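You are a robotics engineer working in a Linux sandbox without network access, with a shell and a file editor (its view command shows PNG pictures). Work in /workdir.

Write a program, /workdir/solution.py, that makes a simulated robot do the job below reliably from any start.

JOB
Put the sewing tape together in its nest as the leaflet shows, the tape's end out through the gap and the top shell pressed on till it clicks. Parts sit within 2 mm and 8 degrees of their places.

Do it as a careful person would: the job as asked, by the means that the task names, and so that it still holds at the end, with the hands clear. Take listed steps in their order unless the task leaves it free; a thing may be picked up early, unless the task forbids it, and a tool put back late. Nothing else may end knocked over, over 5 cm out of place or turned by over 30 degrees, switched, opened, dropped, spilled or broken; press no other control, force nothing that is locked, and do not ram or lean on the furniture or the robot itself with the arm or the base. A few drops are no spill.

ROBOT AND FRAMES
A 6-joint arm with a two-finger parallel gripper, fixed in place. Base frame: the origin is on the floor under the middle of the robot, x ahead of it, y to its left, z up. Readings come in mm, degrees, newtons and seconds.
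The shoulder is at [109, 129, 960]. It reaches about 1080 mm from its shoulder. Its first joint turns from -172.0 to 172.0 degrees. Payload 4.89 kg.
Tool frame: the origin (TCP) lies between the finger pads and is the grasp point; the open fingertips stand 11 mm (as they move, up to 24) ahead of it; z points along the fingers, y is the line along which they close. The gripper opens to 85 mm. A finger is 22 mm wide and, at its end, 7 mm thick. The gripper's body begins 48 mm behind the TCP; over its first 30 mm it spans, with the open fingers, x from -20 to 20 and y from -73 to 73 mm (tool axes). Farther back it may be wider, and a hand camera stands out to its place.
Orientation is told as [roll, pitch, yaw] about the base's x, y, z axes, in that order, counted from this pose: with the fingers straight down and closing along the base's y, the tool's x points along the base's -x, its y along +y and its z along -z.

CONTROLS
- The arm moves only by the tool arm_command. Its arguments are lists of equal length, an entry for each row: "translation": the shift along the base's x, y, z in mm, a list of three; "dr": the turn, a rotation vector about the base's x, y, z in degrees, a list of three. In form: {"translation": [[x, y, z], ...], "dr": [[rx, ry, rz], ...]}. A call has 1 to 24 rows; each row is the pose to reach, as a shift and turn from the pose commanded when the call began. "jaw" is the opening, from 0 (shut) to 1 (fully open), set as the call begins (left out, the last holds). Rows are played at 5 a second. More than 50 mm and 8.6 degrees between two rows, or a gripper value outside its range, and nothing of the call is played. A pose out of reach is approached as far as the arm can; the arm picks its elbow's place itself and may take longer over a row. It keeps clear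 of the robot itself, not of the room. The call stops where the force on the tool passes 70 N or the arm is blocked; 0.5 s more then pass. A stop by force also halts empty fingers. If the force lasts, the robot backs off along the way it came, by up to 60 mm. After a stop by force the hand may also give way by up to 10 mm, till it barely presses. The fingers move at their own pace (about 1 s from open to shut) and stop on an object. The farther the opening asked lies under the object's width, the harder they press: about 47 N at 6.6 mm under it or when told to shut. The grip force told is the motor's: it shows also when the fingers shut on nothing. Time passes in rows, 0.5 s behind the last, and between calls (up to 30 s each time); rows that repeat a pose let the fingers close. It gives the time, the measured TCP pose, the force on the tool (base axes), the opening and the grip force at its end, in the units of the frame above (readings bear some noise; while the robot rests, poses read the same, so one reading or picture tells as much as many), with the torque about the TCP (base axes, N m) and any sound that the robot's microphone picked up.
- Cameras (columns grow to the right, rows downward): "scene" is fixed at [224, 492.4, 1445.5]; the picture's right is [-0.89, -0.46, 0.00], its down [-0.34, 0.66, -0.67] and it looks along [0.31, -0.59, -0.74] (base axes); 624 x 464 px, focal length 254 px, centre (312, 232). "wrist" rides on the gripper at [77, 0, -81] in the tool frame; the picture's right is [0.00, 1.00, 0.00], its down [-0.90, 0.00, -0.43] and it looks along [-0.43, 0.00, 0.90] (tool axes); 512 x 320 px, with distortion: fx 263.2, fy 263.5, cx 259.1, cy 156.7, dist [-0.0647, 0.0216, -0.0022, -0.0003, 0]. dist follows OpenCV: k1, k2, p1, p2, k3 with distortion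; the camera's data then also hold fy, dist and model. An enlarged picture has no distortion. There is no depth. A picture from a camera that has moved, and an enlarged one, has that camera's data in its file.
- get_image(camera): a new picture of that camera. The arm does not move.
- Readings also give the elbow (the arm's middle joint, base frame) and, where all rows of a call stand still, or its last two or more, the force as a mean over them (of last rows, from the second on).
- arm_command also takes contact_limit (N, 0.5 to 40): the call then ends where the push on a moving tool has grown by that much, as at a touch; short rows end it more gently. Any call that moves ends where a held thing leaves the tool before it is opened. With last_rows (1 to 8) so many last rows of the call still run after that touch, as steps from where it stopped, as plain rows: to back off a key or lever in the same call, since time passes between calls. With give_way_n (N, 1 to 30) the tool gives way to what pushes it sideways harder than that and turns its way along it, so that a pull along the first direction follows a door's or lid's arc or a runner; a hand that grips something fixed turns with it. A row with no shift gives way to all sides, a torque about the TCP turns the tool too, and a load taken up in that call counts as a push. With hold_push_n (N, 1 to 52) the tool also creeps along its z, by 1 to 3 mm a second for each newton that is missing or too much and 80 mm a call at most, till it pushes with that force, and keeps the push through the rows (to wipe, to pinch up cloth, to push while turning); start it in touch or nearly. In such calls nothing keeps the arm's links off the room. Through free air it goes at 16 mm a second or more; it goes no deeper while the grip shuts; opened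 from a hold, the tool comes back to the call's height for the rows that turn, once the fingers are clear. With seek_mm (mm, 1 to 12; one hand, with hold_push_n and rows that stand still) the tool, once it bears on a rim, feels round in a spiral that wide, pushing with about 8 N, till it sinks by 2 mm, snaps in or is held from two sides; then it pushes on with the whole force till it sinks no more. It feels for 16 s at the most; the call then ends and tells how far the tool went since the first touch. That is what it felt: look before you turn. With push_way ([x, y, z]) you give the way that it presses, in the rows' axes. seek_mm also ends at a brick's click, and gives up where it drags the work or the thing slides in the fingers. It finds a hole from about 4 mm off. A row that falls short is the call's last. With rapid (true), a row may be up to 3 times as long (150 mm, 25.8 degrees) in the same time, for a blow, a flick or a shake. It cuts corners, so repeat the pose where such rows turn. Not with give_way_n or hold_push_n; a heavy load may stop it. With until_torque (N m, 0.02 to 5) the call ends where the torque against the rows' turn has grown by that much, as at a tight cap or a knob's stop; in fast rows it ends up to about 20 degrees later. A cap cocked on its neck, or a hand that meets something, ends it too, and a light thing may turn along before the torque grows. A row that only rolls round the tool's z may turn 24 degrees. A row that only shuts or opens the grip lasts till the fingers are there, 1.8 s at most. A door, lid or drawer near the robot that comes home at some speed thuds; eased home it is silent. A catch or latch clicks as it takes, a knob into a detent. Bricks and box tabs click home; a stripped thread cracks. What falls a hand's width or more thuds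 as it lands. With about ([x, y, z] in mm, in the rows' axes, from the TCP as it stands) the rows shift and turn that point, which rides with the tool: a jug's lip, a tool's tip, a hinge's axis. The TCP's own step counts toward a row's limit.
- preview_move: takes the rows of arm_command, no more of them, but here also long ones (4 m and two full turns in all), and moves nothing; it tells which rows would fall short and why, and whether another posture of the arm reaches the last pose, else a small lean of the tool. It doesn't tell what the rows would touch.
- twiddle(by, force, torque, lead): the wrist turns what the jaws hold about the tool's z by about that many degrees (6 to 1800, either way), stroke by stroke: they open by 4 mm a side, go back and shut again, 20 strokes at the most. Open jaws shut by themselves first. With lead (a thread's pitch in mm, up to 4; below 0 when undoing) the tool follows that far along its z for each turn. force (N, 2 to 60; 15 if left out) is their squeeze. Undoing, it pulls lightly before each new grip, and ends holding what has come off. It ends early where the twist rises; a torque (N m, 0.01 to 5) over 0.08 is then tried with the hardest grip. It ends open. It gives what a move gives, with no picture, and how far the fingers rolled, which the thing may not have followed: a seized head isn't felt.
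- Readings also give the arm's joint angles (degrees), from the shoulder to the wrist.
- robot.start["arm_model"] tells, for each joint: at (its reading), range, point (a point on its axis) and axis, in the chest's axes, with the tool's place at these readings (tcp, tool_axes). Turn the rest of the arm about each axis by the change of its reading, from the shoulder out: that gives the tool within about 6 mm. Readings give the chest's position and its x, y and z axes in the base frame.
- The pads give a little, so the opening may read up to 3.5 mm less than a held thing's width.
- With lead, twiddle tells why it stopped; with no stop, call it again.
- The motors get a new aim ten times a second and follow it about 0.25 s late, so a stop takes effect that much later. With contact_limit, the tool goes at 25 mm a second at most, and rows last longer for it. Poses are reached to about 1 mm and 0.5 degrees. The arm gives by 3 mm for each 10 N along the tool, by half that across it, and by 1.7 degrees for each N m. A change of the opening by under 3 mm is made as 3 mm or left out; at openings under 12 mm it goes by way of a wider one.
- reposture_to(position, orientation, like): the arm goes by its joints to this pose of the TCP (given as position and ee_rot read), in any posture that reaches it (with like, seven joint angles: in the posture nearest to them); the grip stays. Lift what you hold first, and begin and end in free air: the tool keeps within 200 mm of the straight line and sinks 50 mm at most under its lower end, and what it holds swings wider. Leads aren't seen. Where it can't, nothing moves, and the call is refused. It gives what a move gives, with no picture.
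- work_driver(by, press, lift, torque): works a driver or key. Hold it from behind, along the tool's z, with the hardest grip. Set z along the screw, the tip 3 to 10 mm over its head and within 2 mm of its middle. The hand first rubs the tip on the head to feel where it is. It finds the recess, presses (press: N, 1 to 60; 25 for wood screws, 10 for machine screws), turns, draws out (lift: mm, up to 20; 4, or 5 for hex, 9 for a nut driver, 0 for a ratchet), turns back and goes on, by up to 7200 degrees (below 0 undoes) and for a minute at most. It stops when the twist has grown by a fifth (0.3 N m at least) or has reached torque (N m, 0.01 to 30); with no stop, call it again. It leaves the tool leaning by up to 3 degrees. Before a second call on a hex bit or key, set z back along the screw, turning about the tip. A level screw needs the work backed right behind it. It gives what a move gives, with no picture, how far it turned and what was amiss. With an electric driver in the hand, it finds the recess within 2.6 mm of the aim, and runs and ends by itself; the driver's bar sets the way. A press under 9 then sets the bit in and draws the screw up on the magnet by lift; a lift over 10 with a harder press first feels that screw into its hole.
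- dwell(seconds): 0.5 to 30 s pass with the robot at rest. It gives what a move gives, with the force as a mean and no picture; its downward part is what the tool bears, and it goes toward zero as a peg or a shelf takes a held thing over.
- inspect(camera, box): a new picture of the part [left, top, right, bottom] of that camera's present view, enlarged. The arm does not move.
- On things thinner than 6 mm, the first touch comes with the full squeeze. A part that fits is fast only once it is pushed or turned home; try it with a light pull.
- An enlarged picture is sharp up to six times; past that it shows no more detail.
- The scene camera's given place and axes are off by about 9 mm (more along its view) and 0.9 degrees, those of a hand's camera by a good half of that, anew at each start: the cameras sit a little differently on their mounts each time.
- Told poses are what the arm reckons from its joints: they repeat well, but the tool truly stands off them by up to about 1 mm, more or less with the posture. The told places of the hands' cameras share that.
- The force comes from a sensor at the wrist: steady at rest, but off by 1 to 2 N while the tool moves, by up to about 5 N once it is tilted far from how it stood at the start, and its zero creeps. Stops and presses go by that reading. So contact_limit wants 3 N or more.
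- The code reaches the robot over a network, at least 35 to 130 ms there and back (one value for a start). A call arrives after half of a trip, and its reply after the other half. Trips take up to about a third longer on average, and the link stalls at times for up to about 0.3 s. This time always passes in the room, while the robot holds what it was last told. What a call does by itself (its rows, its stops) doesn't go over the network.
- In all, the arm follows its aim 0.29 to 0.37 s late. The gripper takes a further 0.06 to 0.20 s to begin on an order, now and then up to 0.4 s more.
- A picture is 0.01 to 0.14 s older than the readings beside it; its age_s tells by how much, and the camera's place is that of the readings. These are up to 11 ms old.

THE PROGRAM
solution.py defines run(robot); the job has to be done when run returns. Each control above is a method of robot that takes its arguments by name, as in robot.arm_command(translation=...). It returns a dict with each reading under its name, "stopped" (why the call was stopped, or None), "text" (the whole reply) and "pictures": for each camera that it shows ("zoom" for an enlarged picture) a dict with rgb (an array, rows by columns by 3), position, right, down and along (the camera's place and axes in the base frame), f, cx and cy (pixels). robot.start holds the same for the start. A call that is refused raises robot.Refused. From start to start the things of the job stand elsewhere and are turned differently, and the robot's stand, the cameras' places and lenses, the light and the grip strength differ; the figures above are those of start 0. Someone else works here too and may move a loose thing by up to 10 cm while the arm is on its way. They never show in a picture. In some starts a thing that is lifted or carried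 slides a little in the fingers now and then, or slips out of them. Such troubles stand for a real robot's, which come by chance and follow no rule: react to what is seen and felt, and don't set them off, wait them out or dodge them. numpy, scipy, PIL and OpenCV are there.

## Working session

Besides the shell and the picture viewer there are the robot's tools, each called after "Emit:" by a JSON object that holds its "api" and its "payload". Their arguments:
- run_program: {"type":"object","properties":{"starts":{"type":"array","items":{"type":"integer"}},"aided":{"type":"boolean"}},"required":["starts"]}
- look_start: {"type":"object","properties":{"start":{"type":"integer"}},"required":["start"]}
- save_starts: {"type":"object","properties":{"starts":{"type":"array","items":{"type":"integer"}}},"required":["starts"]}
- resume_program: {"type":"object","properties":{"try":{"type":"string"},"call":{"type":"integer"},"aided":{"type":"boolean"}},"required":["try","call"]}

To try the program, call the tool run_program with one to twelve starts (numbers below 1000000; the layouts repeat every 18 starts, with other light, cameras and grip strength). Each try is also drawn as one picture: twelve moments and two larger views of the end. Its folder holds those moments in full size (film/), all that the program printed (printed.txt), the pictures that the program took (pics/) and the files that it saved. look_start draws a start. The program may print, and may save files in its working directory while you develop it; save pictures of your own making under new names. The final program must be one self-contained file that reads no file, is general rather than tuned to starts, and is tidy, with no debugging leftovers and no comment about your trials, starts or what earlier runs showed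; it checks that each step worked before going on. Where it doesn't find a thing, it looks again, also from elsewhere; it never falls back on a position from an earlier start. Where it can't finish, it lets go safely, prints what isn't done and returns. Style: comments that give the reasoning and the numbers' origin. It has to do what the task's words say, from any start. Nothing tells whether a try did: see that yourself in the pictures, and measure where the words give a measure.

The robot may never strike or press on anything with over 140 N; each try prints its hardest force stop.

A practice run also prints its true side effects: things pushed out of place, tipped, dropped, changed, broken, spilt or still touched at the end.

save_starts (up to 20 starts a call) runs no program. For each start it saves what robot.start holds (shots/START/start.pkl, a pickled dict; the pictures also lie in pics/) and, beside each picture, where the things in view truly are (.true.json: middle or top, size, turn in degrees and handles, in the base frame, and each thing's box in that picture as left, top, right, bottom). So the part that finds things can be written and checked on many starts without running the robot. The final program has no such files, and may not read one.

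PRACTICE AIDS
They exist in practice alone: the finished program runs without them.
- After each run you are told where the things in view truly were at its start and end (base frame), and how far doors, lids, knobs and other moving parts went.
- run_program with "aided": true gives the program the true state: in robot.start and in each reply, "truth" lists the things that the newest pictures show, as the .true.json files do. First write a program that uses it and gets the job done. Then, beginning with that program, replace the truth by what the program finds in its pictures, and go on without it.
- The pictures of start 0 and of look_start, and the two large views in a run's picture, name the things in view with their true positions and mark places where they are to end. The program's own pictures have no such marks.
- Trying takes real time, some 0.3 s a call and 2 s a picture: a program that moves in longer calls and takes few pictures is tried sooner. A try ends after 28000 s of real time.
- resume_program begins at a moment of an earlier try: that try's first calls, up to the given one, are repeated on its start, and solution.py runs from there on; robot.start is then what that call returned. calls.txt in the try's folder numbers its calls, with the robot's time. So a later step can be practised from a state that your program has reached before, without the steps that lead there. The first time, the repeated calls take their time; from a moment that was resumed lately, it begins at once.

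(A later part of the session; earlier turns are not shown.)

```bash
cd /workdir && cat src/d_vision.py src/e_survey.py
```

```text
# ---------------------------------------------------------------- pictures

def smooth(image, sigma):
    return cv2.GaussianBlur(image, (0, 0), max(sigma, 0.3))


def sample(image, pixels):
    """The picture's values at an array of pixels; outside it they are NaN."""
    rows = pixels.reshape(len(pixels), -1, 2).astype(np.float32)
    values = cv2.remap(image, rows, None, cv2.INTER_LINEAR, borderValue=(np.nan,) * 3)
    return values.reshape(pixels.shape[:-1] + image.shape[2:])


def channel(rgb, colour):
    """One channel of a picture in which things of that colour are high. Ratios
    are used, so neither exposure nor shadows matter much."""
    red, green, blue = np.moveaxis(rgb + 12, -1, 0)
    if colour == 'red':
        return 3 * (red - (green + blue) / 2) / (red + green + blue)
    if colour == 'green':
        return 4 * (green - (red + blue) / 2) / (red + green + blue)
    return -np.log(red) if colour == 'dark' else np.log(red + green)


def linear_channel(rgb, colour):
    """The same in linear light, where the lens's blur does not shift an edge."""
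    red, green, blue = np.moveaxis(smooth((rgb / 255) ** 2.2, 0.9), -1, 0)
    return {'red': red - (green + blue) / 2, 'green': green - (red + blue) / 2,
            'dark': -red}.get(colour, red + green)


def camera_frame(picture):
    frame = pose(picture['position'])
    u, _, v = np.linalg.svd(np.array([picture[k] for k in ('right', 'down', 'along')], float).T)
    frame[:3, :3] = u @ v
    return frame


class View:
    """An enlarged picture of the hand camera. error is the camera's true pose in
    its told frame. The mask is NaN where something stands in front."""

    def __init__(self, picture, error):
        self.rgb = picture['rgb'].astype(np.float32)
        self.focal = picture['f']
        self.centre = np.array([picture['cx'], picture['cy']]) - 0.5
        self.told = camera_frame(picture)
        self.camera = self.told @ error
        self.mask = np.zeros(self.rgb.shape[:2], np.float32)

    def copy(self):
        other = copy.copy(self)
        other.mask = self.mask.copy()
        return other

    def project(self, points, camera=None):
        lens = np.array([[self.focal, 0, self.centre[0]], [0, self.focal, self.centre[1]], [0, 0, 1]])
        matrix = lens @ inverse(self.camera if camera is None else camera)[:3]
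        flat = np.asarray(points, float).reshape(1, -1, 3)
        pixels = cv2.perspectiveTransform(flat, matrix) if flat.size else np.zeros(0)
        return pixels.reshape(np.shape(points)[:-1] + (2,))

    def scale(self, point):
        """Pixels per mm at a point."""
        return self.focal / ((point - self.camera[:3, 3]) @ self.camera[:3, 2])

    def sight(self, point):
        """The direction in which the camera sees a point."""
        ray = point - self.camera[:3, 3]
        return ray / np.linalg.norm(ray)

    def hide(self, points):
        """Leave out what lies behind the convex hull of these points."""
        ahead = points[transform(inverse(self.camera), points)[:, 2] > 20]
        if len(ahead):
            cv2.fillConvexPoly(self.mask, cv2.convexHull(self.project(ahead).astype(np.int32)), np.nan)

    def channel(self, colour, blur=0.9):
        return channel(smooth(self.rgb, max(blur, 0.9)), colour) + self.mask

    def shows(self, points):
        return ~np.isnan(sample(self.mask, self.project(points)))

    def colours(self, points):
        return sample(self.rgb + self.mask[..., None], self.project(points))


# ---------------------------------------------------------------- outline fitting

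def visible_edge(view, outline, frame):
    """The outline's points that form the edge in this view (in the thing's
    frame), and the edge's normals in the picture."""
    sight = view.sight(frame[:3, 3]) @ frame[:3, :3]
    grazed = (np.abs(outline.normals @ sight) < 0.044) & (abs(sight[2]) < 0.5)
    shown = np.choose(outline.sides, [True, sight[2] < 0, sight[2] > 0, grazed])
    candidates, out = outline.points[shown], outline.normals[shown]
    pixels, foot = view.project(transform(frame, candidates)), candidates[:, 0]
    tangents = np.where(outline.sides[shown, None] == BESIDE, UP, np.cross(UP, out))
    along = view.project(transform(frame, foot + 0.1 * tangents)) - pixels[:, 0]
    outward = view.project(transform(frame, foot + 0.1 * out)) - pixels[:, 0]
    normals = along[:, ::-1] * (1, -1)
    normals *= np.sign((normals * outward).sum(1))[:, None]
    normals /= np.linalg.norm(normals, axis=1)[:, None] + 1e-12
    return candidates[np.arange(len(foot)), (pixels * normals[:, None]).sum(2).argmax(1)], normals


def contrast(image, colour, pixels, across):
    """How strongly an edge shows at these pixels. Bare wire shows as a bright
    ridge, and white things can be shaded darker than the ground."""
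    inner, outer = sample(image, pixels - across), sample(image, pixels + across)
    if colour == 'wire':
        return np.maximum(sample(image, pixels) - np.maximum(inner, outer), 0)
    return np.maximum(inner - outer, 0.6 * (outer - inner)) if colour == 'white' else inner - outer


def scorer(view, outline, point, blur):
    """A function that tells how well, from 0 to 1, an outline near a point fits the
    picture at each of many shifts of a pose. blur (mm) matches the shifts' spacing."""
    scale = view.scale(point)
    image = view.channel(outline.colour, 0.4 * blur * scale)

    def scores(frame, shifts):
        points, normals = visible_edge(view, outline, frame)
        pixels = view.project(transform(frame, points) + shifts[:, None]).astype(np.float32)
        across = (normals * max(blur * scale, 1.5)).astype(np.float32)
        steps = contrast(image, outline.colour, pixels, across)
        seen = np.maximum(np.isfinite(steps).sum(1), 0.6 * len(points))
        return np.tanh(np.nan_to_num(steps) / 0.2).sum(1) / seen
    return scores


def search(views, outline, frames, shifts, blur):
    """The best of several poses at the best of many shifts, and its score."""
    scorers = [scorer(view, outline, frames[0][:3, 3], blur) for view in views]
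    table = np.array([np.mean([scores(frame, shifts) for scores in scorers], 0) for frame in frames])
    row, column = np.unravel_index(table.argmax(), table.shape)
    return shifted(frames[row], shifts[column]), float(table.max())


def find_edges(view, outline, frame, reach):
    """Look across the outline, up to reach mm each way, for the sharpest edge.
    Returns the outline's points, the edge's pixels and normals, and how many
    points were in sight."""
    points, normals = visible_edge(view, outline, frame)
    pixels, scale = view.project(transform(frame, points)), view.scale(frame[:3, 3])
    wire = outline.colour == 'wire'
    # The spring's coils lie under a millimetre apart in a picture.
    width = max((min(reach, 0.35) if wire else reach) * scale, 2.0)
    offsets = np.arange(-width, width + 0.01, 0.25)
    lines = pixels[:, None] + offsets[:, None] * normals[:, None]
    across = normals[:, None] * (0.4 * scale if wire else 1.0)
    strength = steps = contrast(view.channel(outline.colour), outline.colour, lines, across)
    if reach < 1 and not wire:
        steps = contrast(linear_channel(view.rgb, outline.colour), outline.colour, lines, across)
    seen = np.isfinite(strength).all(1)
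    best = np.nan_to_num(steps).argmax(1)
    good = seen & (best > 0) & (best < len(offsets) - 1) & (strength[np.arange(len(best)), best] > 0.025)
    return points[good], (pixels + offsets[best, None] * normals)[good], normals[good], seen.sum()


def misfit(view, edges, frame, camera=None):
    """How far (mm) the found edges lie outside the outline at this pose."""
    points, pixels, normals, _ = edges
    offsets = pixels - view.project(transform(frame, points), camera)
    return (offsets * normals).sum(1) / view.scale(frame[:3, 3])


def fit(views, outline, frame, leeway, axes=np.eye(3)):
    """Refine a pose so that the outline lies on the edges of all views.

    leeway tells how far (mm, degrees) the pose may plausibly move along and
    about the axes. Blur makes things look a little fatter or thinner, so an even
    margin is fitted too. Returns the pose and the share of the outline that
    matches in the worst view."""
    leeway = np.r_[leeway, 0.08]

    def moved(x):
        change = x * leeway
        return shifted(turned_about(frame, frame[:3, 3], axes @ change[3:6]), axes @ change[:3])

    def errors(x):
        return [misfit(view, e, moved(x)) - x[6] * leeway[6] for view, e in zip(views, edges)]

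    def cost(x):
        scaled = np.concatenate(errors(x)) / 0.1
        return np.r_[np.sign(scaled) * np.sqrt(np.log1p(scaled ** 2)), 1.5 * x]

    x = np.zeros(7)
    for reach in (1.2, 0.7, 0.45):
        edges = [find_edges(view, outline, moved(x), reach) for view in views]
        x = least_squares(cost, x, method='lm').x
    # A quarter of the spring's wire is always behind other coils or lost in glare.
    near, most = (0.13, 0.75) if outline.colour == 'wire' else (0.22, 1.0)
    shares = [np.sum(np.abs(error) < near) / max(e[3], 24) for error, e in zip(errors(x), edges)]
    return moved(x), float(min(min(shares) / most, 1.0))


# ---------------------------------------------------------------- recognising a part

# Matches of an outline: bare ground gives under 0.2, a part in plain view over 0.7,
# and one that is half hidden, deep in shadow or in another attitude about 0.5.
TRACE, FAINT, FAIR, SURE = 0.28, 0.38, 0.55, 0.68
match_of = itemgetter(1)    # of a recognised pose


def match_in(view, outline, frame):
    """How much of an outline shows in one view. Views from different places disagree
    by the arm's own error, so the pose may give a little."""
    return fit([view], outline, frame, (1, 1, 1, 1, 1, 0))[1]


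def turns_of(outline, frame):
    """The turns about its axis to try for a thing: only the spring's coils need several."""
    return [frame @ spin(angle) for angle in (range(0, 360, 60) if outline.colour == 'wire' else (0,))]


def attitudes(part, slants, point):
    """Poses of a part at these slants, in all directions, resting on a point."""
    frames = []
    for angle in slants:
        for yaw in range(0, 360, 15 if angle % 180 else 360):
            frame = spin(yaw) @ pitch(angle)
            foot = np.r_[part.middle(frame)[:2], transform(frame, part.surface())[:, 2].min()]
            frames.append(shifted(frame, point - foot))
    return frames


def recognise(views, outline, frames, reach, rises, leeway, depth=8.0):
    """Search round the poses, by reach mm sideways and within depth of several rises along
    the line of sight, then fit with this leeway in degrees. Returns the pose and the match
    from 0 to 1: the share of the outline that is there, less if its edges are faint."""
    step = float(np.clip(np.abs(outline.points[..., :2]).max() / 14, 0.35, 1.5))
    ray = views[0].sight(frames[0][:3, 3])
    ray = ray / ray[2]
    shifts = np.vstack([level_shifts(reach, step) + ray * rise for rise in rises])
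    frame, _ = search(views[:1], outline.thinned(3), frames, shifts, step)
    doubt = step
    if outline.colour == 'wire' and slant(frame) > 45:
        # Coils seen edgeways fit only at the exact heading, and hardly tell where they end.
        frames = [turned_about(each, frame[:3, 3], UP * yaw)
                  for each in turns_of(outline, frame) for yaw in range(-12, 13, 3)]
        frame, doubt = search(views[:1], outline, frames, level_shifts(3.5, 0.25), 0.3)[0], 8 * step
    rises = np.arange(-depth, depth + 0.1, 0.8)
    shifts = np.vstack([level_shifts(doubt, step / 2) + ray * rise for rise in rises])
    frame, _ = search(views, outline, turns_of(outline, frame), shifts, max(step / 2, 0.35))
    frame, share = fit(views, outline, frame, (2, 2, depth / 2, *leeway))
    if len(views) > 1:
        share = min(match_in(view, outline, frame) for view in views)
    _, score = search(views, outline, [frame], np.zeros((1, 3)), 0.35)
    return frame, share * min(score / 0.25, 1.0)


def key_angle(view, part, frame):
    """The turn of a keyed part about its axis, from the mark that it carries: the
    lower shell's eyelet, the spool's yellow tape, the top shell's white print.
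    Returns the turned pose, or None if the mark does not show."""
    radii, height, half_width, offset = {LOWER: ((28.5, 34), 5.8, 7, 180),
                                         SPOOL: ((24, 31), 9.3, 2, 0),
                                         TOP: ((12.5, 23), 15.8, 44, 180)}[part]
    angles = np.arange(0, 360, 0.5)
    points = transform(frame, direction(angles)[:, None] * np.arange(*radii, 0.25)[:, None] + UP * height)
    red, green, blue = np.moveaxis(view.rgb + 12, -1, 0)
    if part is LOWER:
        image = view.channel('red') > 0.3
    elif part is SPOOL:
        image = np.minimum(red, green) > 1.25 * blue
    else:
        # Bright strokes, under 2.5 mm wide, on a red ground.
        wider = np.ones((int(2.5 * view.scale(frame[:3, 3])) | 1,) * 2)
        image = ((cv2.morphologyEx(smooth(np.log(green), 0.7), cv2.MORPH_TOPHAT, wider) > 0.3)
                 & (cv2.morphologyEx(channel(view.rgb, 'red'), cv2.MORPH_CLOSE, wider) > 0.2))
    marks = np.nan_to_num(sample(image + view.mask, view.project(points))).mean(1)
    offsets = wrap(angles[None] - angles[:, None])
    middle = ((np.abs(offsets) <= half_width) @ marks).argmax()
    inside = np.abs(offsets[middle]) <= half_width + 5
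    total = np.cumsum(marks[inside][np.argsort(offsets[middle][inside])])
    if total[-1] < 0.25 * half_width:
        return None
    # Midway between the mark's two ends, so that uneven letters do not matter.
    ends = np.interp(np.array([0.04, 0.96]) * total[-1], total, np.sort(offsets[middle][inside]))
    return frame @ spin(angles[middle] + ends.mean() + 0.25 + offset)


def facing_view(views, frame):
    """The view that shows one of a part's faces best."""
    return max(views, key=lambda view: abs(view.sight(frame[:3, 3]) @ frame[:3, 2]))


def other_way_up(view, part, frame):
    """Whether the view shows the other face of a part than this pose would."""
    side, *rings, ratio = FACES[part]
    from_above = view.sight(frame[:3, 3]) @ frame[:3, 2] < 0
    rays, face = direction(np.arange(0, 360, 10.0))[:, None], frame @ pose(UP * 2 * part.waist * from_above)
    points = (transform(face, rays * np.arange(*radii, 0.1)[:, None]) for radii in rings)
    light, dark = (sample(view.channel('bright'), view.project(ring)) for ring in points)
    steps = light.max(1) - dark.min(1)
    shows = np.sum(steps > np.log(ratio)) > 0.45 * np.isfinite(steps).sum()
    return shows != (from_above == (side == ABOVE))


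# ---------------------------------------------------------------- finding things on the bench

MAP_STEP = 2.0
MAP_XS, MAP_YS = np.arange(200, 1300, MAP_STEP), np.arange(-350, 750, MAP_STEP)


def bench_map(views, height):
    """The views joined to one picture from above, taken as lying at this height.
    Returns the points that it shows and their colours."""
    points = grid(MAP_XS, MAP_YS, height)
    colours = np.full(points.shape, np.nan, np.float32)
    best = np.full(points.shape[:2], np.inf)
    for view in views:
        seen = view.colours(points)
        off_centre = np.abs(view.project(points) * 2 / view.mask.shape[::-1] - 1).max(-1)
        better = (off_centre < best) & np.isfinite(seen[..., 0])
        colours[better], best[better] = seen[better], off_centre[better]
    return points, colours + 8


def find_leaflet(views, height):
    """The leaflet's pose, or None. Its lower edge is the only step from the bench to
    white paper that is 420 mm long."""
    points, colours = bench_map(views, height)
    light = np.log(colours.sum(-1))
    usual, half = np.nanmedian(light), LEAFLET_WIDTH / 2 / MAP_STEP
    along = np.abs(np.arange(-half - 20, half + 21))
    kernel = np.where(along <= half, 1, -1)[None] / (2 * half)
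    middle, offsets = points.mean((0, 1)), level_shifts(600, MAP_STEP).reshape(601, 601, 3)
    best, leaflet = 0.3, None
    for yaw in range(0, 360, 2):
        turned = transform(pose(middle) @ spin(yaw), offsets)
        image = sample(light, (turned - points[0, 0])[..., :2] / MAP_STEP)
        paper, ground = np.roll(image, -2, 0), np.roll(image, 2, 0)
        steps = np.tanh(np.nan_to_num(np.minimum(paper - ground, paper - usual)).clip(0) / 0.3)
        scores = smooth(cv2.filter2D(cv2.dilate(steps, np.ones((3, 1))), -1, kernel), 1.5)
        if scores.max() > best:
            best, foot = scores.max(), turned.reshape(-1, 3)[scores.argmax()]
            leaflet = pose(foot) @ spin(yaw) @ pose(turn=(LEAFLET_SLOPE, 0, 0))
    return leaflet


def find_nest(views, height):
    """The nest's pose, from its four dark blue arcs, or None."""
    kernels = {}
    for yaw in range(0, 360, 5):
        cells = np.round(transform(spin(yaw), NEST_ARC_TOPS) / MAP_STEP).astype(int) + 20
        kernel = np.zeros((41, 41), np.float32)
        kernel[cells[:, 1], cells[:, 0]] = 1
        kernels[yaw] = kernel / kernel.sum() - 1 / kernel.size
    best, nest, wider = 0.35, None, np.ones((9, 9))
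    for view in views:
        points, colours = bench_map([view], height + PLATE_HEIGHT + 3)
        x, y, width, length = cv2.boundingRect(np.isfinite(colours[..., 0]).astype(np.uint8))
        if min(width, length) < 41:
            continue
        points, colours = points[y:y + length, x:x + width], colours[y:y + length, x:x + width]
        red, _, blue = np.moveaxis(np.log(np.nan_to_num(colours, nan=100)), -1, 0)
        arcs = np.tanh(np.minimum(cv2.morphologyEx(blue - red, cv2.MORPH_TOPHAT, wider),
                                  cv2.morphologyEx(red, cv2.MORPH_BLACKHAT, wider)) / 0.3)
        for yaw, kernel in kernels.items():
            scores = cv2.filter2D(arcs, -1, kernel)
            if scores.max() > best:
                best, nest = scores.max(), pose(points.reshape(-1, 3)[scores.argmax()] - 3 * UP) @ spin(yaw)
    return nest


def find_wood(views, height, nest):
    """Points on the tops of the wooden things. The one next to the nest is the board
    with the ring's peg, 12 mm thick; others are racks with tools up to 125 mm high."""
    points, colours = bench_map(views, height + PLATE_HEIGHT / 2)
    red, green, blue = np.moveaxis(colours / np.nanmedian(colours, (0, 1)), -1, 0)
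    wood = ((red > 1.5 * blue) & (green > 1.25 * blue)).astype(np.uint8)
    contours, _ = cv2.findContours(cv2.morphologyEx(wood, cv2.MORPH_OPEN, np.ones((5, 5))),
                                   cv2.RETR_EXTERNAL, cv2.CHAIN_APPROX_SIMPLE)
    patches = []
    for hull in map(cv2.convexHull, contours):
        if cv2.contourArea(hull) * MAP_STEP ** 2 > 1500:
            inside = cv2.fillConvexPoly(np.zeros_like(wood), hull, 1) > 0
            patches.append(points[::2, ::2][inside[::2, ::2]] * (1, 1, 0))
    patches.sort(key=lambda patch: np.hypot(*(patch.mean(0) - nest[:3, 3])[:2]))
    return np.vstack([np.zeros((0, 3))] + [patch + UP * (height + (125 if rank else PLATE_HEIGHT))
                                           for rank, patch in enumerate(patches)])


def sightings(views, part, height):
    """Places where the views show something like a part, as (score, position, line of
    sight). Each view is searched in cells within which the part's outline looks alike."""
    step = float(np.clip(part.radius / 8, 0.7, 2.0))
    shifts = level_shifts(32, step)
    outlines = (part.outline, FAR_MARKS[part]) if part in FAR_MARKS else (part.outline,)
    side = int(np.sqrt(len(shifts)))
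    centres = grid(MAP_XS[::30], MAP_YS[::30], height).reshape(-1, 3)
    found = []
    for view in views:
        size = np.array(view.mask.shape[::-1])
        cells = centres[(np.abs(view.project(centres) - size / 2) < size / 2 + 40).all(1)]
        scorers = [scorer(view, outline.thinned(3), cells.mean(0), step) for outline in outlines]
        for centre in cells:
            table = np.mean([scores(pose(centre), shifts) for scores in scorers], 0).reshape(side, side)
            peaks = np.flatnonzero((table == cv2.dilate(table, np.ones((7, 7)))) & (table > 0.12))
            found += [(table.flat[peak], centre + shifts[peak], view.sight(centre + shifts[peak]))
                      for peak in peaks]
    return found


def specks(view, height):
    """Places where anything small stands out from the plain bench, whatever its attitude,
    as (score, position). Long edges, as of a patch of sun, also show 24 mm farther on."""
    points, scale = grid(MAP_XS, MAP_YS, height), view.focal / (view.camera[2, 3] - height)
    light = channel(smooth(view.rgb, 0.9), 'bright')
    detail = smooth(np.nan_to_num(np.abs(light - smooth(light, 2 * scale)) + view.mask), 3 * scale)
    table = np.nan_to_num(sample(detail, view.project(points)))
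    scores = table - cv2.dilate(table, cv2.circle(np.zeros((25, 25), np.uint8), (12, 12), 12, 1))
    peaks = (table == cv2.dilate(table, np.ones((9, 9)))) & (scores > 0.02)
    return list(zip(scores[peaks], points[peaks]))
```

```bash
cd /workdir && cat src/f_eye.py src/g_bench.py
```

```text
# ---------------------------------------------------------------- the hand camera

class Eye:
    """The hand camera. error is its true pose in the frame that is told of it."""

    def __init__(self, robot, arm):
        self.robot, self.arm = robot, arm
        self.lens = robot.start['pictures']['wrist']
        self.mounts = [inverse(arm.tool) @ camera_frame(self.lens)]
        self.error = np.eye(4)
        self.doubt = 7.0    # how far the fingers may be from where a picture should show them

    @property
    def mount(self):
        """The camera's true pose in the tool frame; readings are averaged."""
        last = self.mounts[-1]
        changes = [inverse(last) @ m for m in self.mounts[1:] or self.mounts]
        mean = pose(np.mean([c[:3, 3] for c in changes], 0),
                    np.mean([rotation_vector(c) for c in changes], 0))
        return last @ mean @ self.error

    def zoom(self, point, size):
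        """An enlarged view, about size mm high, round a point."""
        arm, lens = self.arm, self.lens
        arm.rest()
        x, y, depth = transform(inverse(arm.tool @ self.mount), point)
        radius2 = (x * x + y * y) / depth ** 2
        focal = lens['f'] * (1 + lens['dist'][0] * radius2 + lens['dist'][1] * radius2 ** 2)
        full = np.array(lens['rgb'].shape[1::-1]) / 2
        # Past six times an enlargement shows nothing more.
        half = full * np.clip(size / 2 * focal / depth / full[1], 1 / 6, 1)
        middle = np.clip(np.array([x, y]) / depth * focal + (lens['cx'], lens['cy']), half, 2 * full - half)
        box = [int(round(edge)) for edge in np.r_[middle - half, middle + half]]
        picture = self.robot.inspect(camera='wrist', box=box)['pictures']['zoom']
        self.mounts.append(inverse(arm.tool) @ camera_frame(picture))
        view = View(picture, self.error)
        fingers = hand_boxes(arm.gap)[:6] + np.array([[-self.doubt], [self.doubt]])
        for corners in transform(arm.tool, box_corners(fingers)):
            view.hide(corners)
        return view

    def in_hand(self, point, size):
        """A view for measuring from the tool, free of the noise in the readings."""
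        view = self.zoom(point, size)
        view.camera = self.arm.tool @ self.mount
        return view

    def pose_for(self, point, yaw, lean, distance, ray=11.5):
        """The tool pose at which the camera sees the point from this distance, on
        a ray that is ray degrees off the tool's z: above the fingers in the picture."""
        tool = tool_pose(yaw, lean)
        sight = self.mount[:3, 3] + distance * transform(pitch(-ray), UP)
        return shifted(tool, point - transform(tool, sight))

    def calibrate(self, views, frames, top):
        """Find the camera's error and the nest's pose from views at several yaws.
        Turning shows the camera's level offset; the plate's height (top), which
        was felt, gives the rest. Returns the nest's pose and the misfit in mm."""
        edges = [find_edges(v, NEST_OUTLINE, f, 0.6) for v, f in zip(views, frames)]
        start = pose(np.r_[frames[-1][:2, 3], top]) @ spin(heading(frames[-1][:3, 0]))

        def nest(x):
            return shifted(start @ spin(x[8]), (x[6], x[7], 0))

        def errors(x):
            error = pose(x[:3], x[3:6])
            misses = [misfit(v, e, nest(x), v.told @ error) for v, e in zip(views, edges)]
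            return np.concatenate(misses) - x[9]

        # The unknowns: the camera's shift and turn, the nest's level shift and turn, and the
        # blur's margin. The mount is known to be off by about 5 mm and half a degree.
        x = least_squares(lambda x: np.r_[errors(x), x[:3] / 25, x[3:6] / 2.5], np.zeros(10),
                          loss='soft_l1', f_scale=0.3).x
        self.error, self.doubt = pose(x[:3], x[3:6]), 0.7
        return nest(x), float(np.median(np.abs(errors(x))))


# ---------------------------------------------------------------- getting about on the bench

def clearance(tool, gap, obstacles):
    """The least distance from the hand to points on the tops of other things.
    Points under the hand's lowest corner are passed over."""
    boxes = hand_boxes(gap)
    lowest = transform(tool, box_corners(boxes))[..., 2].min()
    points = transform(inverse(tool), obstacles[obstacles[:, 2] > lowest - 0.2])
    points = points[(np.abs(points[:, :2]) < 125).all(1)][:, None]
    outside = np.maximum(np.maximum(boxes[:, 0] - points, points - boxes[:, 1]), 0)
    return float(np.sqrt((outside ** 2).sum(2).min(initial=1e4)))


class Bench:
    """What is known of the bench: where things are and what is in the way."""

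    def __init__(self):
        self.height = 730.0     # a usual bench; it is measured at the nest
        self.nest = None
        self.leaflet = np.zeros((0, 3))     # points on its face
        self.wood = np.zeros((0, 3))
        self.places = {}        # the last known pose of each part
        self.seated = []

    def points(self, part):
        return transform(self.places[part], part.surface())

    def other_parts(self, without=None):
        return [self.points(part) for part in self.places if part is not without]

    def surface(self, without=None):
        """Points on the tops of all known things."""
        nest = [] if self.nest is None else [transform(self.nest, NEST_SURFACE)]
        return np.vstack([self.leaflet, self.wood] + nest + self.other_parts(without))

    def tall_things(self):
        return np.vstack([self.leaflet, self.wood[self.wood[:, 2] > self.height + 2 * PLATE_HEIGHT]])

    def stack_top(self):
        """The height of the highest point that a part has to pass on its way in."""
        return self.nest[2, 3] + max([3.9] + [part.seat + part.height for part in self.seated])

    def safe_height(self):
        """The height that clears all low things; before the survey, the leaflet too."""
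        if self.nest is None:
            return self.height + 280
        tops = [points[:, 2].max() for points in self.other_parts()]
        return max([self.height + 30, self.stack_top()] + tops) + 8

    def at_seat(self, part, frame):
        """Whether a pose is as near to the part's seat as the hand lets go of it."""
        return np.linalg.norm(frame[:3, 3] - self.nest[:3, 3] - UP * part.seat) < 4.5

    def loose(self):
        return [part for part in self.places if part not in self.seated]

    def gap(self, part, frame):
        """The level distance from the nearest point of a part to the origin of a frame."""
        return np.hypot(*(self.points(part) - frame[:3, 3]).T[:2]).min()


class Traveller:
    """Takes the hand, and what it holds, from place to place."""

    def __init__(self, robot):
        self.arm = Arm(robot)
        self.eye = Eye(robot, self.arm)
        self.bench = Bench()
        self.held = None        # the part in the hand
        self.hold = None        # its pose in the tool frame

    def lowest(self, tool, gap=None):
        """The height of the lowest point of the hand and of what it holds."""
        points = box_corners(hand_boxes(self.arm.gap if gap is None else gap)).reshape(-1, 3)
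        if self.held:
            points = np.vstack([points, transform(self.hold, self.held.surface())])
        return transform(tool, points)[:, 2].min()

    def turn_to(self, tool):
        """By how many degrees the hand has to turn to reach this pose."""
        return np.linalg.norm(yaw_and_lean(tool) - yaw_and_lean(self.arm.tool))

    def check_grip(self, stopped=None):
        """Fingers that have lost their part stop pressing, or shut altogether."""
        if self.held and (self.arm.squeeze < 3 or self.arm.gap < 2 or 'left the tool' in (stopped or '')):
            part, self.held = self.held, None
            self.bench.places[part] = pose(np.r_[(self.arm.tool @ self.hold)[:2, 3], self.bench.height])
            raise Trouble(f'the {part.name} slipped out of the fingers')

    def check(self, stopped):
        self.check_grip(stopped)
        if stopped:
            raise Trouble(f'the arm stopped: {stopped}')

    def way_to(self, goal, route):
        """Poses that lead up, along the route at a height that clears the bench's things, and down."""
        def raised(tool):
            return shifted(tool, UP * max(0.0, height - self.lowest(tool)))

        obstacles = self.bench.tall_things()
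        for height in self.bench.safe_height() + np.arange(0, 300, 25):
            start, end = raised(self.arm.aim), raised(goal)
            across = [raised(tool) for tool in route(start, end, 16 if self.held else 35)]
            if all(clearance(tool, self.arm.gap, obstacles) > 8 for tool in across):
                break
        return path(self.arm.aim, start, 15) + across + path(end, goal, 15) + [goal]

    def travel(self, goal):
        """Go to a pose; by a detour where the straight way leaves the arm's reach."""
        def overreach(way):
            return max(round(max(map(stretch, way)) - limit), 0)

        limit, ways = max(stretch(self.arm.aim), stretch(goal), REACH) + 1.5, [self.way_to(goal, path)]
        if overreach(ways[0]):
            ways += [self.way_to(goal, partial(detour, aside=aside)) for aside in (0, 100)]
        self.check(self.arm.play(min(ways, key=overreach)))

    def lower(self, depth, limit=TOUCH, step=1.0):
        """Go straight down by depth or until the force has grown by limit; tells which."""
        stopped = self.arm.feel(-UP * depth, limit, step)
        self.check_grip(stopped)
        return bool(stopped)

    def retreat(self, shift):
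        """Back off from a thing. As the last touch of the fingers goes, the arm may take
        that for a lost part and stop once on its way."""
        goal = shifted(self.arm.aim, shift)
        if self.arm.move(goal, 4.0):
            self.check(self.arm.move(goal, 4.0))

    def aim_camera(self, point, distance, yaws=None, ray=11.5, lean=11.5):
        """Bring the camera before a point, as near to the wished distance and lean as
        reach and room allow. Where lean and ray are equal, it looks straight down."""
        now = yaw_and_lean(self.arm.tool)[0]
        yaws = now + np.arange(-180, 180, 15) if yaws is None else yaws
        options = [(abs(yaw - now) / 200 + abs(other - lean) / 8 + extra / 30, yaw, other, distance + extra)
                   for yaw in yaws for other in (11.5, 0, 22, -12, 33, -24, 44) for extra in (0, 35, 80, 160)]
        obstacles = self.bench.surface()
        for _, *option in sorted(options):
            tool = self.eye.pose_for(point, *option, ray)
            # There must also be room to set the fingers to any opening.
            if (reachable(tool) and self.lowest(tool, 0) > self.bench.height + 30
                    and min(clearance(tool, gap, obstacles) for gap in (0, FULL_OPENING)) > 8):
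                return self.travel(tool)
        raise Trouble('there is no place to look from')

    def look(self, point, size, distance=150.0, **wishes):
        self.aim_camera(point, distance, **wishes)
        return self.eye.zoom(point, size)

    def feel_height(self, tool, gap, expected, doubt):
        """The height at which the fingertips, set to this opening over a level place
        (the tool's yaw and x, y), first touch something."""
        arm = self.arm
        if abs(arm.gap - gap) > 2:
            self.check(arm.shift(UP * max(0.0, expected + doubt + 12 - self.lowest(arm.aim))))
            arm.grip(gap)
        start = shifted(tool, UP * (expected + doubt + fingertip(gap) - tool[2, 3]))
        if apart(start, arm.aim) < 20 and self.turn_to(start) < 20:
            self.check(arm.move(start))
        else:
            self.travel(start)
        self.lower(2 * doubt, step=min(doubt / 8, 2.0))
        return arm.tool[2, 3] - fingertip(arm.gap)
```

```bash
cd /workdir && cat src/h_finder.py
```

```text
# ---------------------------------------------------------------- finding the nest and the parts

UPRIGHT = 6.0       # degrees: a smaller slant is within the error of a picture
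COCKED = 40.0       # degrees: the most that a part slants by when it has caught on an edge
WORK_AREA = 400.0   # round the nest; farther off stand other jobs' things, which are not surveyed


class Finder(Traveller):
    """Surveys the bench, calibrates the camera and measures where the parts are."""

    def __init__(self, robot):
        super().__init__(robot)
        self.overview = []      # the views of the latest survey

    def survey(self, y, distance, near=430, far=1140):
        """Picture a strip of the bench in rows, each of three enlarged views side by side.
        The camera is on the far side of the hand, as far round as the last joint goes:
        that way the arm holds it straight over most of the bench."""
        size, views = 0.49 * distance, []
        for x in np.arange(near, far, 0.73 * size):
            point = np.array([x, y, self.bench.height])
            try:
                self.aim_camera(point, distance, [148 + heading((640, y))])
            except Trouble:
                continue
            views += [self.eye.zoom(point + side * 0.95 * size * self.arm.tool[:3, 1], size)
                      for side in (-1, 0, 1)]
        return views

    def without_leaflet(self, views):
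        """The leaflet shows the nest and the parts too, so it is left out."""
        views = [view.copy() for view in views]
        for view in views:
            view.hide(self.bench.leaflet)
        return views

    def learn_leaflet(self):
        """Find the leaflet in the survey, with the camera as it is now known."""
        for view in self.overview:
            view.camera = view.told @ self.eye.error
        face = find_leaflet(self.overview, self.bench.height)
        if face is not None:
            self.bench.leaflet = transform(face, LEAFLET_FACE)
        return self.without_leaflet(self.overview)

    def explore(self):
        """Survey the bench from high above, find the nest and calibrate on it."""
        bench = self.bench
        for y in (200, 0, 400, 200):
            self.overview += self.survey(y, 390)
            views = self.learn_leaflet()
            bench.nest = find_nest(views, bench.height)
            if bench.nest is None:
                continue
            bench.wood = find_wood(views, bench.height, bench.nest)
            try:
                self.calibrate()
            except Trouble as trouble:
                print(f'{trouble}; looking for the nest again')
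                continue
            bench.wood = find_wood(self.learn_leaflet(), bench.height, bench.nest)
            return
        raise GiveUp('the nest was not found')

    def calibrate(self):
        """Measure the camera's error and the nest's pose from four sides."""
        bench, views, frames = self.bench, [], []
        # Half of the views are from above, half are aslant like those of a held part.
        above, aslant = dict(distance=200.0), dict(distance=160.0, ray=32, lean=0)
        for yaw, wishes in ((140, aslant), (80, dict(distance=260.0)), (-40, aslant), (-100, above),
                            (-130, aslant), (0, above), (50, aslant), (150, above)):
            view = self.look(bench.nest[:3, 3], 110, yaws=yaw + np.array([0, -15, 15, -30, 30]), **wishes)
            frame, match = recognise([view], NEST_OUTLINE, [bench.nest], 24, (-12, 0, 12), (1, 1, 5))
            if match > 0.6:
                views.append(view)
                frames.append(frame)
            if len(views) == 4:
                break
        else:
            raise Trouble('the nest does not show')
        bench.nest, _ = self.eye.calibrate(views, frames, np.mean([f[2, 3] for f in frames]))
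        top = self.feel_plate()
        bench.nest, miss = self.eye.calibrate(views, frames, top)
        if miss > 0.4:
            raise Trouble('the views of the nest do not agree')
        bench.height = top - PLATE_HEIGHT
        self.overview += views

    def feel_plate(self):
        """The height of the nest's plate. A part may lie on it, so it is felt in several
        places until the two lowest agree."""
        heights = []
        for x, y in ((10, 0), (-12, 0), (0, 42), (0, -42), (38, 0)):
            place = tool_pose(heading(self.bench.nest[:3, 1]), 0, transform(self.bench.nest, (x, y, 0)))
            heights = sorted(heights + [self.feel_height(place, 0, self.bench.nest[2, 3], 24)])
            self.arm.shift(UP * 24)
            if len(heights) > 1 and heights[1] - heights[0] < 1.0:
                return np.mean(heights[:2])
        raise Trouble('the nest\'s plate was not felt')

    def by_outline(self, part, views):
        """Places, as (score, position), where the views show something like the upright part.
        Those where a view may show some other known thing score lower."""
        bench, tall = self.bench, self.bench.tall_things()
        others = np.vstack([tall, tall * (1, 1, 0) + UP * bench.height, transform(bench.nest, NEST_FITTINGS)]
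                           + bench.other_parts(part))
        found = sightings(self.without_leaflet(views), part, bench.height + PLATE_HEIGHT / 2)
        return [(score - 0.5 * (np.linalg.norm(np.cross(others - position, ray), axis=1).min() < 2), position)
                for score, position, ray in sorted(found, key=first_item, reverse=True)[:400]]

    def by_contrast(self, part, views):
        """Places, as (score, position), where something unknown lies on the bench."""
        bench, found = self.bench, []
        board = bench.wood[bench.wood[:, 2] < bench.height + 2 * PLATE_HEIGHT]
        for view in self.without_leaflet(views):
            for top in [transform(bench.nest, NEST_SURFACE), board] + bench.other_parts(part):
                body = np.vstack([top, top * (1, 1, 0) + UP * bench.height])
                view.hide(np.vstack([body + margin for margin in level_shifts(3, 6)]))
            found += specks(view, bench.height + part.radius)
        return found

    def candidates(self, part, views, count):
        """The likeliest places of a part in these views, upright or fallen. Places far
        from the nest come last."""
        def best(found, number):
            places = [(score, pose(position)) for score, position in found]
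            ranked = [(max(apart(place, nest) - 250, 0) / 1000 - score, place)
                      for score, place in places if apart(place, nest) < WORK_AREA]
            chosen = []
            for _, place in sorted(ranked, key=first_item):
                if len(chosen) < number and all(apart(place, other) > 12 for other in chosen):
                    chosen.append(place)
            return chosen

        nest = self.bench.nest
        upright = best(self.by_outline(part, views), count)
        yield from upright[:1]
        yield from best(self.by_contrast(part, views), 2)
        yield from upright[1:]

    def guesses(self, part):
        """Places to look for a part: where it was last, round there as far as someone
        may have moved it (100 mm), then all over the bench, in ever finer pictures."""
        bench = self.bench
        last = bench.places.get(part)
        if last is None:
            yield from self.candidates(part, self.overview, 4)
        else:
            x, y = last[:2, 3]
            yield last
            in_seat = pose((x, y, bench.nest[2, 3] + part.seat))
            if bench.at_seat(part, last):       # it may have fallen over there
                yield pose((x, y, bench.height))
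            elif bench.at_seat(part, in_seat):
                yield in_seat
            yield from self.candidates(part, self.survey(y, 270, x - 100, x + 110), 5)
            # A part that has tumbled among other things shows only from close by.
            for shift in np.vstack([level_shifts(12, 24), level_shifts(32, 32)]):
                yield pose(shift + (x, y, bench.height))
        middle = bench.nest[1, 3]
        self.overview = self.survey(middle, 390)
        yield from self.candidates(part, self.overview, 6)
        for side in (0, -230, 100):     # the leaflet stands on the left
            yield from self.candidates(part, self.survey(middle + side, 240), 6)

    def examine(self, part, guess):
        """Look closely where a part may be. Returns the views, the pose that fits them best and its match.
        A part that does not seem to stand upright is also looked at aslant. One that was left in its
        seat can only be cocked; less of it has to show, as its height is felt next."""
        bench, outline, level = self.bench, part.outline, levelled(guess)
        in_nest, at_seat = apart(guess, bench.nest) < TOP.radius, bench.at_seat(part, guess)
        if part is TOP and BUTTON in bench.seated and in_nest:
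            outline = TOP_WALL      # the button fills its hole there; its print still tells it
        point = np.r_[guess[:2, 3], bench.height + PLATE_HEIGHT * in_nest]
        middle, size = np.r_[point[:2], max(part.middle(guess)[2], point[2])], part.span + 30
        upright, fallen = attitudes(part, (0,), point), attitudes(part, (12, 25) + part.tumbles, point)
        cocked = [turned_about(level, middle, angle * direction(yaw))
                  for angle in (6, 12, 18) for yaw in range(0, 360, 15)]
        views = [self.look(middle, size)]
        frame, match = recognise(views, outline, [level], 3, (0,), (0.3, 0.3, 0), 0.8)
        if part is SPRING and at_seat and match > TRACE:    # only its height tells how it sits there
            return views, frame, SURE
        frame, match = max(recognise(views, outline, upright, 18, (0, 12, 24), (0.3, 0.3, 0)),
                           (frame, match), key=match_of)
        if match > SURE:
            return views, frame, match
        other, other_match = (recognise(views, outline, cocked, 3, (0,), (5, 5, 0), 2.4) if at_seat
                              else recognise(views, outline, fallen, 18, (0, 16), (5, 5, 0)))
        if max(match, other_match) < (TRACE if at_seat else FAINT):
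            return views, frame, match
        self.arm.grip(FULL_OPENING)     # the slanting view goes between the fingers
        # Of a drum or a spring on its side, one of the ends has to show.
        yaws = heading(other[:3, 2]) + np.array([0, 30, -30, 180, 150, -150])
        views.append(self.look(part.middle(frame if match > other_match else other), size,
                               yaws=yaws if part in (DRUM, SPRING) else None, ray=32, lean=0))
        from_above = match
        frame, match = recognise(views, outline, [frame], 2, (0,), (1, 1, 0))
        # From above, a part that slants the opposite way looks nearly the same.
        waist = transform(other, UP * (part.waist if part.wide else part.height / 2))
        opposite = turned_about(other, waist, 180 * views[0].sight(waist))
        other, other_match = max((recognise(views, outline, [each], 2, (0,), (8, 8, 0))
                                  for each in (other, opposite)), key=match_of)
        if other_match > match + 0.1:
            frame, match = other, other_match
        # Aslant, a part's foot is often hidden, and from above these parts cannot be mistaken.
        if (part.wide or part is SPRING) and slant(frame) < UPRIGHT:
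            match = max(match, from_above)
        return views, frame, match

    def identify(self, part, guess):
        """The view from above and the pose of a part near a guess, or None if what shows there is not it."""
        bench = self.bench
        views, frame, match = self.examine(part, guess)
        if match > FAINT and part in FACES and other_way_up(facing_view(views, frame), part, frame):
            over = frame @ pose(UP * 2 * part.waist) @ pitch(180)
            frame, match = recognise(views, part.outline, [over], 2, (0,), (2, 2, 0))
        overturned = part.keyed and slant(frame) > 90
        # Nothing else is green like the ring, coiled like the spring or in a part's very seat.
        least = FAIR
        if part in (RING, SPRING) or bench.at_seat(part, guess) and bench.at_seat(part, frame):
            least = FAINT
        if overturned:      # glare blurs a shell's edge, while the drum alone passes for the spool's pocket
            least = SURE if part is SPOOL else FAINT
        # The drum's rim and bore can also pass for the button or the spring.
        twin = part is not DRUM and DRUM in bench.loose() and apart(frame, bench.places[DRUM]) < 5
        sunk = max(bench.height - transform(frame, part.surface())[:, 2].min(), 0.0)
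        if match < least or twin or sunk > 6:
            return None
        # The distance is what a picture tells least well, and nothing lies deeper than the bench.
        ray = views[0].sight(frame[:3, 3])
        frame = shifted(frame, ray * sunk / ray[2])
        if part is SPRING and UPRIGHT < slant(frame) < 15:      # its sloping coils feign that much
            frame = pose(part.middle(frame) - UP * part.waist)
        elif part is TOP and overturned:        # only its hole then tells it from the lower shell
            frame = frame if match_in(facing_view(views, frame), TOP_HOLE, frame) > FAIR else None
        elif part.keyed:
            frame = key_angle(facing_view(views, frame), part, frame)
        return None if frame is None else (views[0], frame)

    def find(self, part):
        """Find a part and note its pose. Returns the view that shows it from above."""
        for guess in self.guesses(part):
            try:
                found = self.identify(part, guess)
            except Trouble:
                continue
            if found:
                view, frame = found
                self.bench.places[part] = frame
                return view
        raise GiveUp(f'the {part.name} is nowhere to be seen')

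    def confirm(self, part, first):
        """Look at a part again from where the tool is now. The first view fixed a ray on which
        it lies; this one tells where along that ray, and that it is still there. Returns
        whether the part rests flat on the bench or on the nest's plate."""
        bench, outline = self.bench, part.outline
        frame, leeway = bench.places[part], 3
        if slant(frame) < UPRIGHT:
            frame, leeway = levelled(frame), 0.01
        view = self.eye.in_hand(part.middle(frame), part.span)
        ray = first.sight(frame[:3, 3])
        shifts = np.vstack([level_shifts(1, 0.5) + ray * depth for depth in np.arange(-8, 8.1, 0.4)])
        frame, _ = search([first, view], outline, turns_of(outline, frame), shifts, 0.4)
        frame, _ = fit([first, view], outline, frame, (2, 2, 3, leeway, leeway, 0))
        if match_in(view, outline, frame) < TRACE:
            raise Trouble(f'the {part.name} is no longer where it was')
        foot = transform(frame, part.surface())[:, 2].min()
        support, doubt = min(bench.height, bench.nest[2, 3], key=lambda height: abs(height - foot)), 2.5
        # Views that differ little tell the height poorly, but a part on its own must lie on the bench.
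        if np.hypot(*(bench.surface(without=part) - frame[:3, 3]).T[:2]).min() > part.radius + 3:
            support, doubt = bench.height, PLATE_HEIGHT - 2.5
        supported = abs(support - foot) < doubt and not UPRIGHT < slant(frame) < COCKED
        bench.places[part] = shifted(frame, UP * (support - foot) * supported)
        return supported
```

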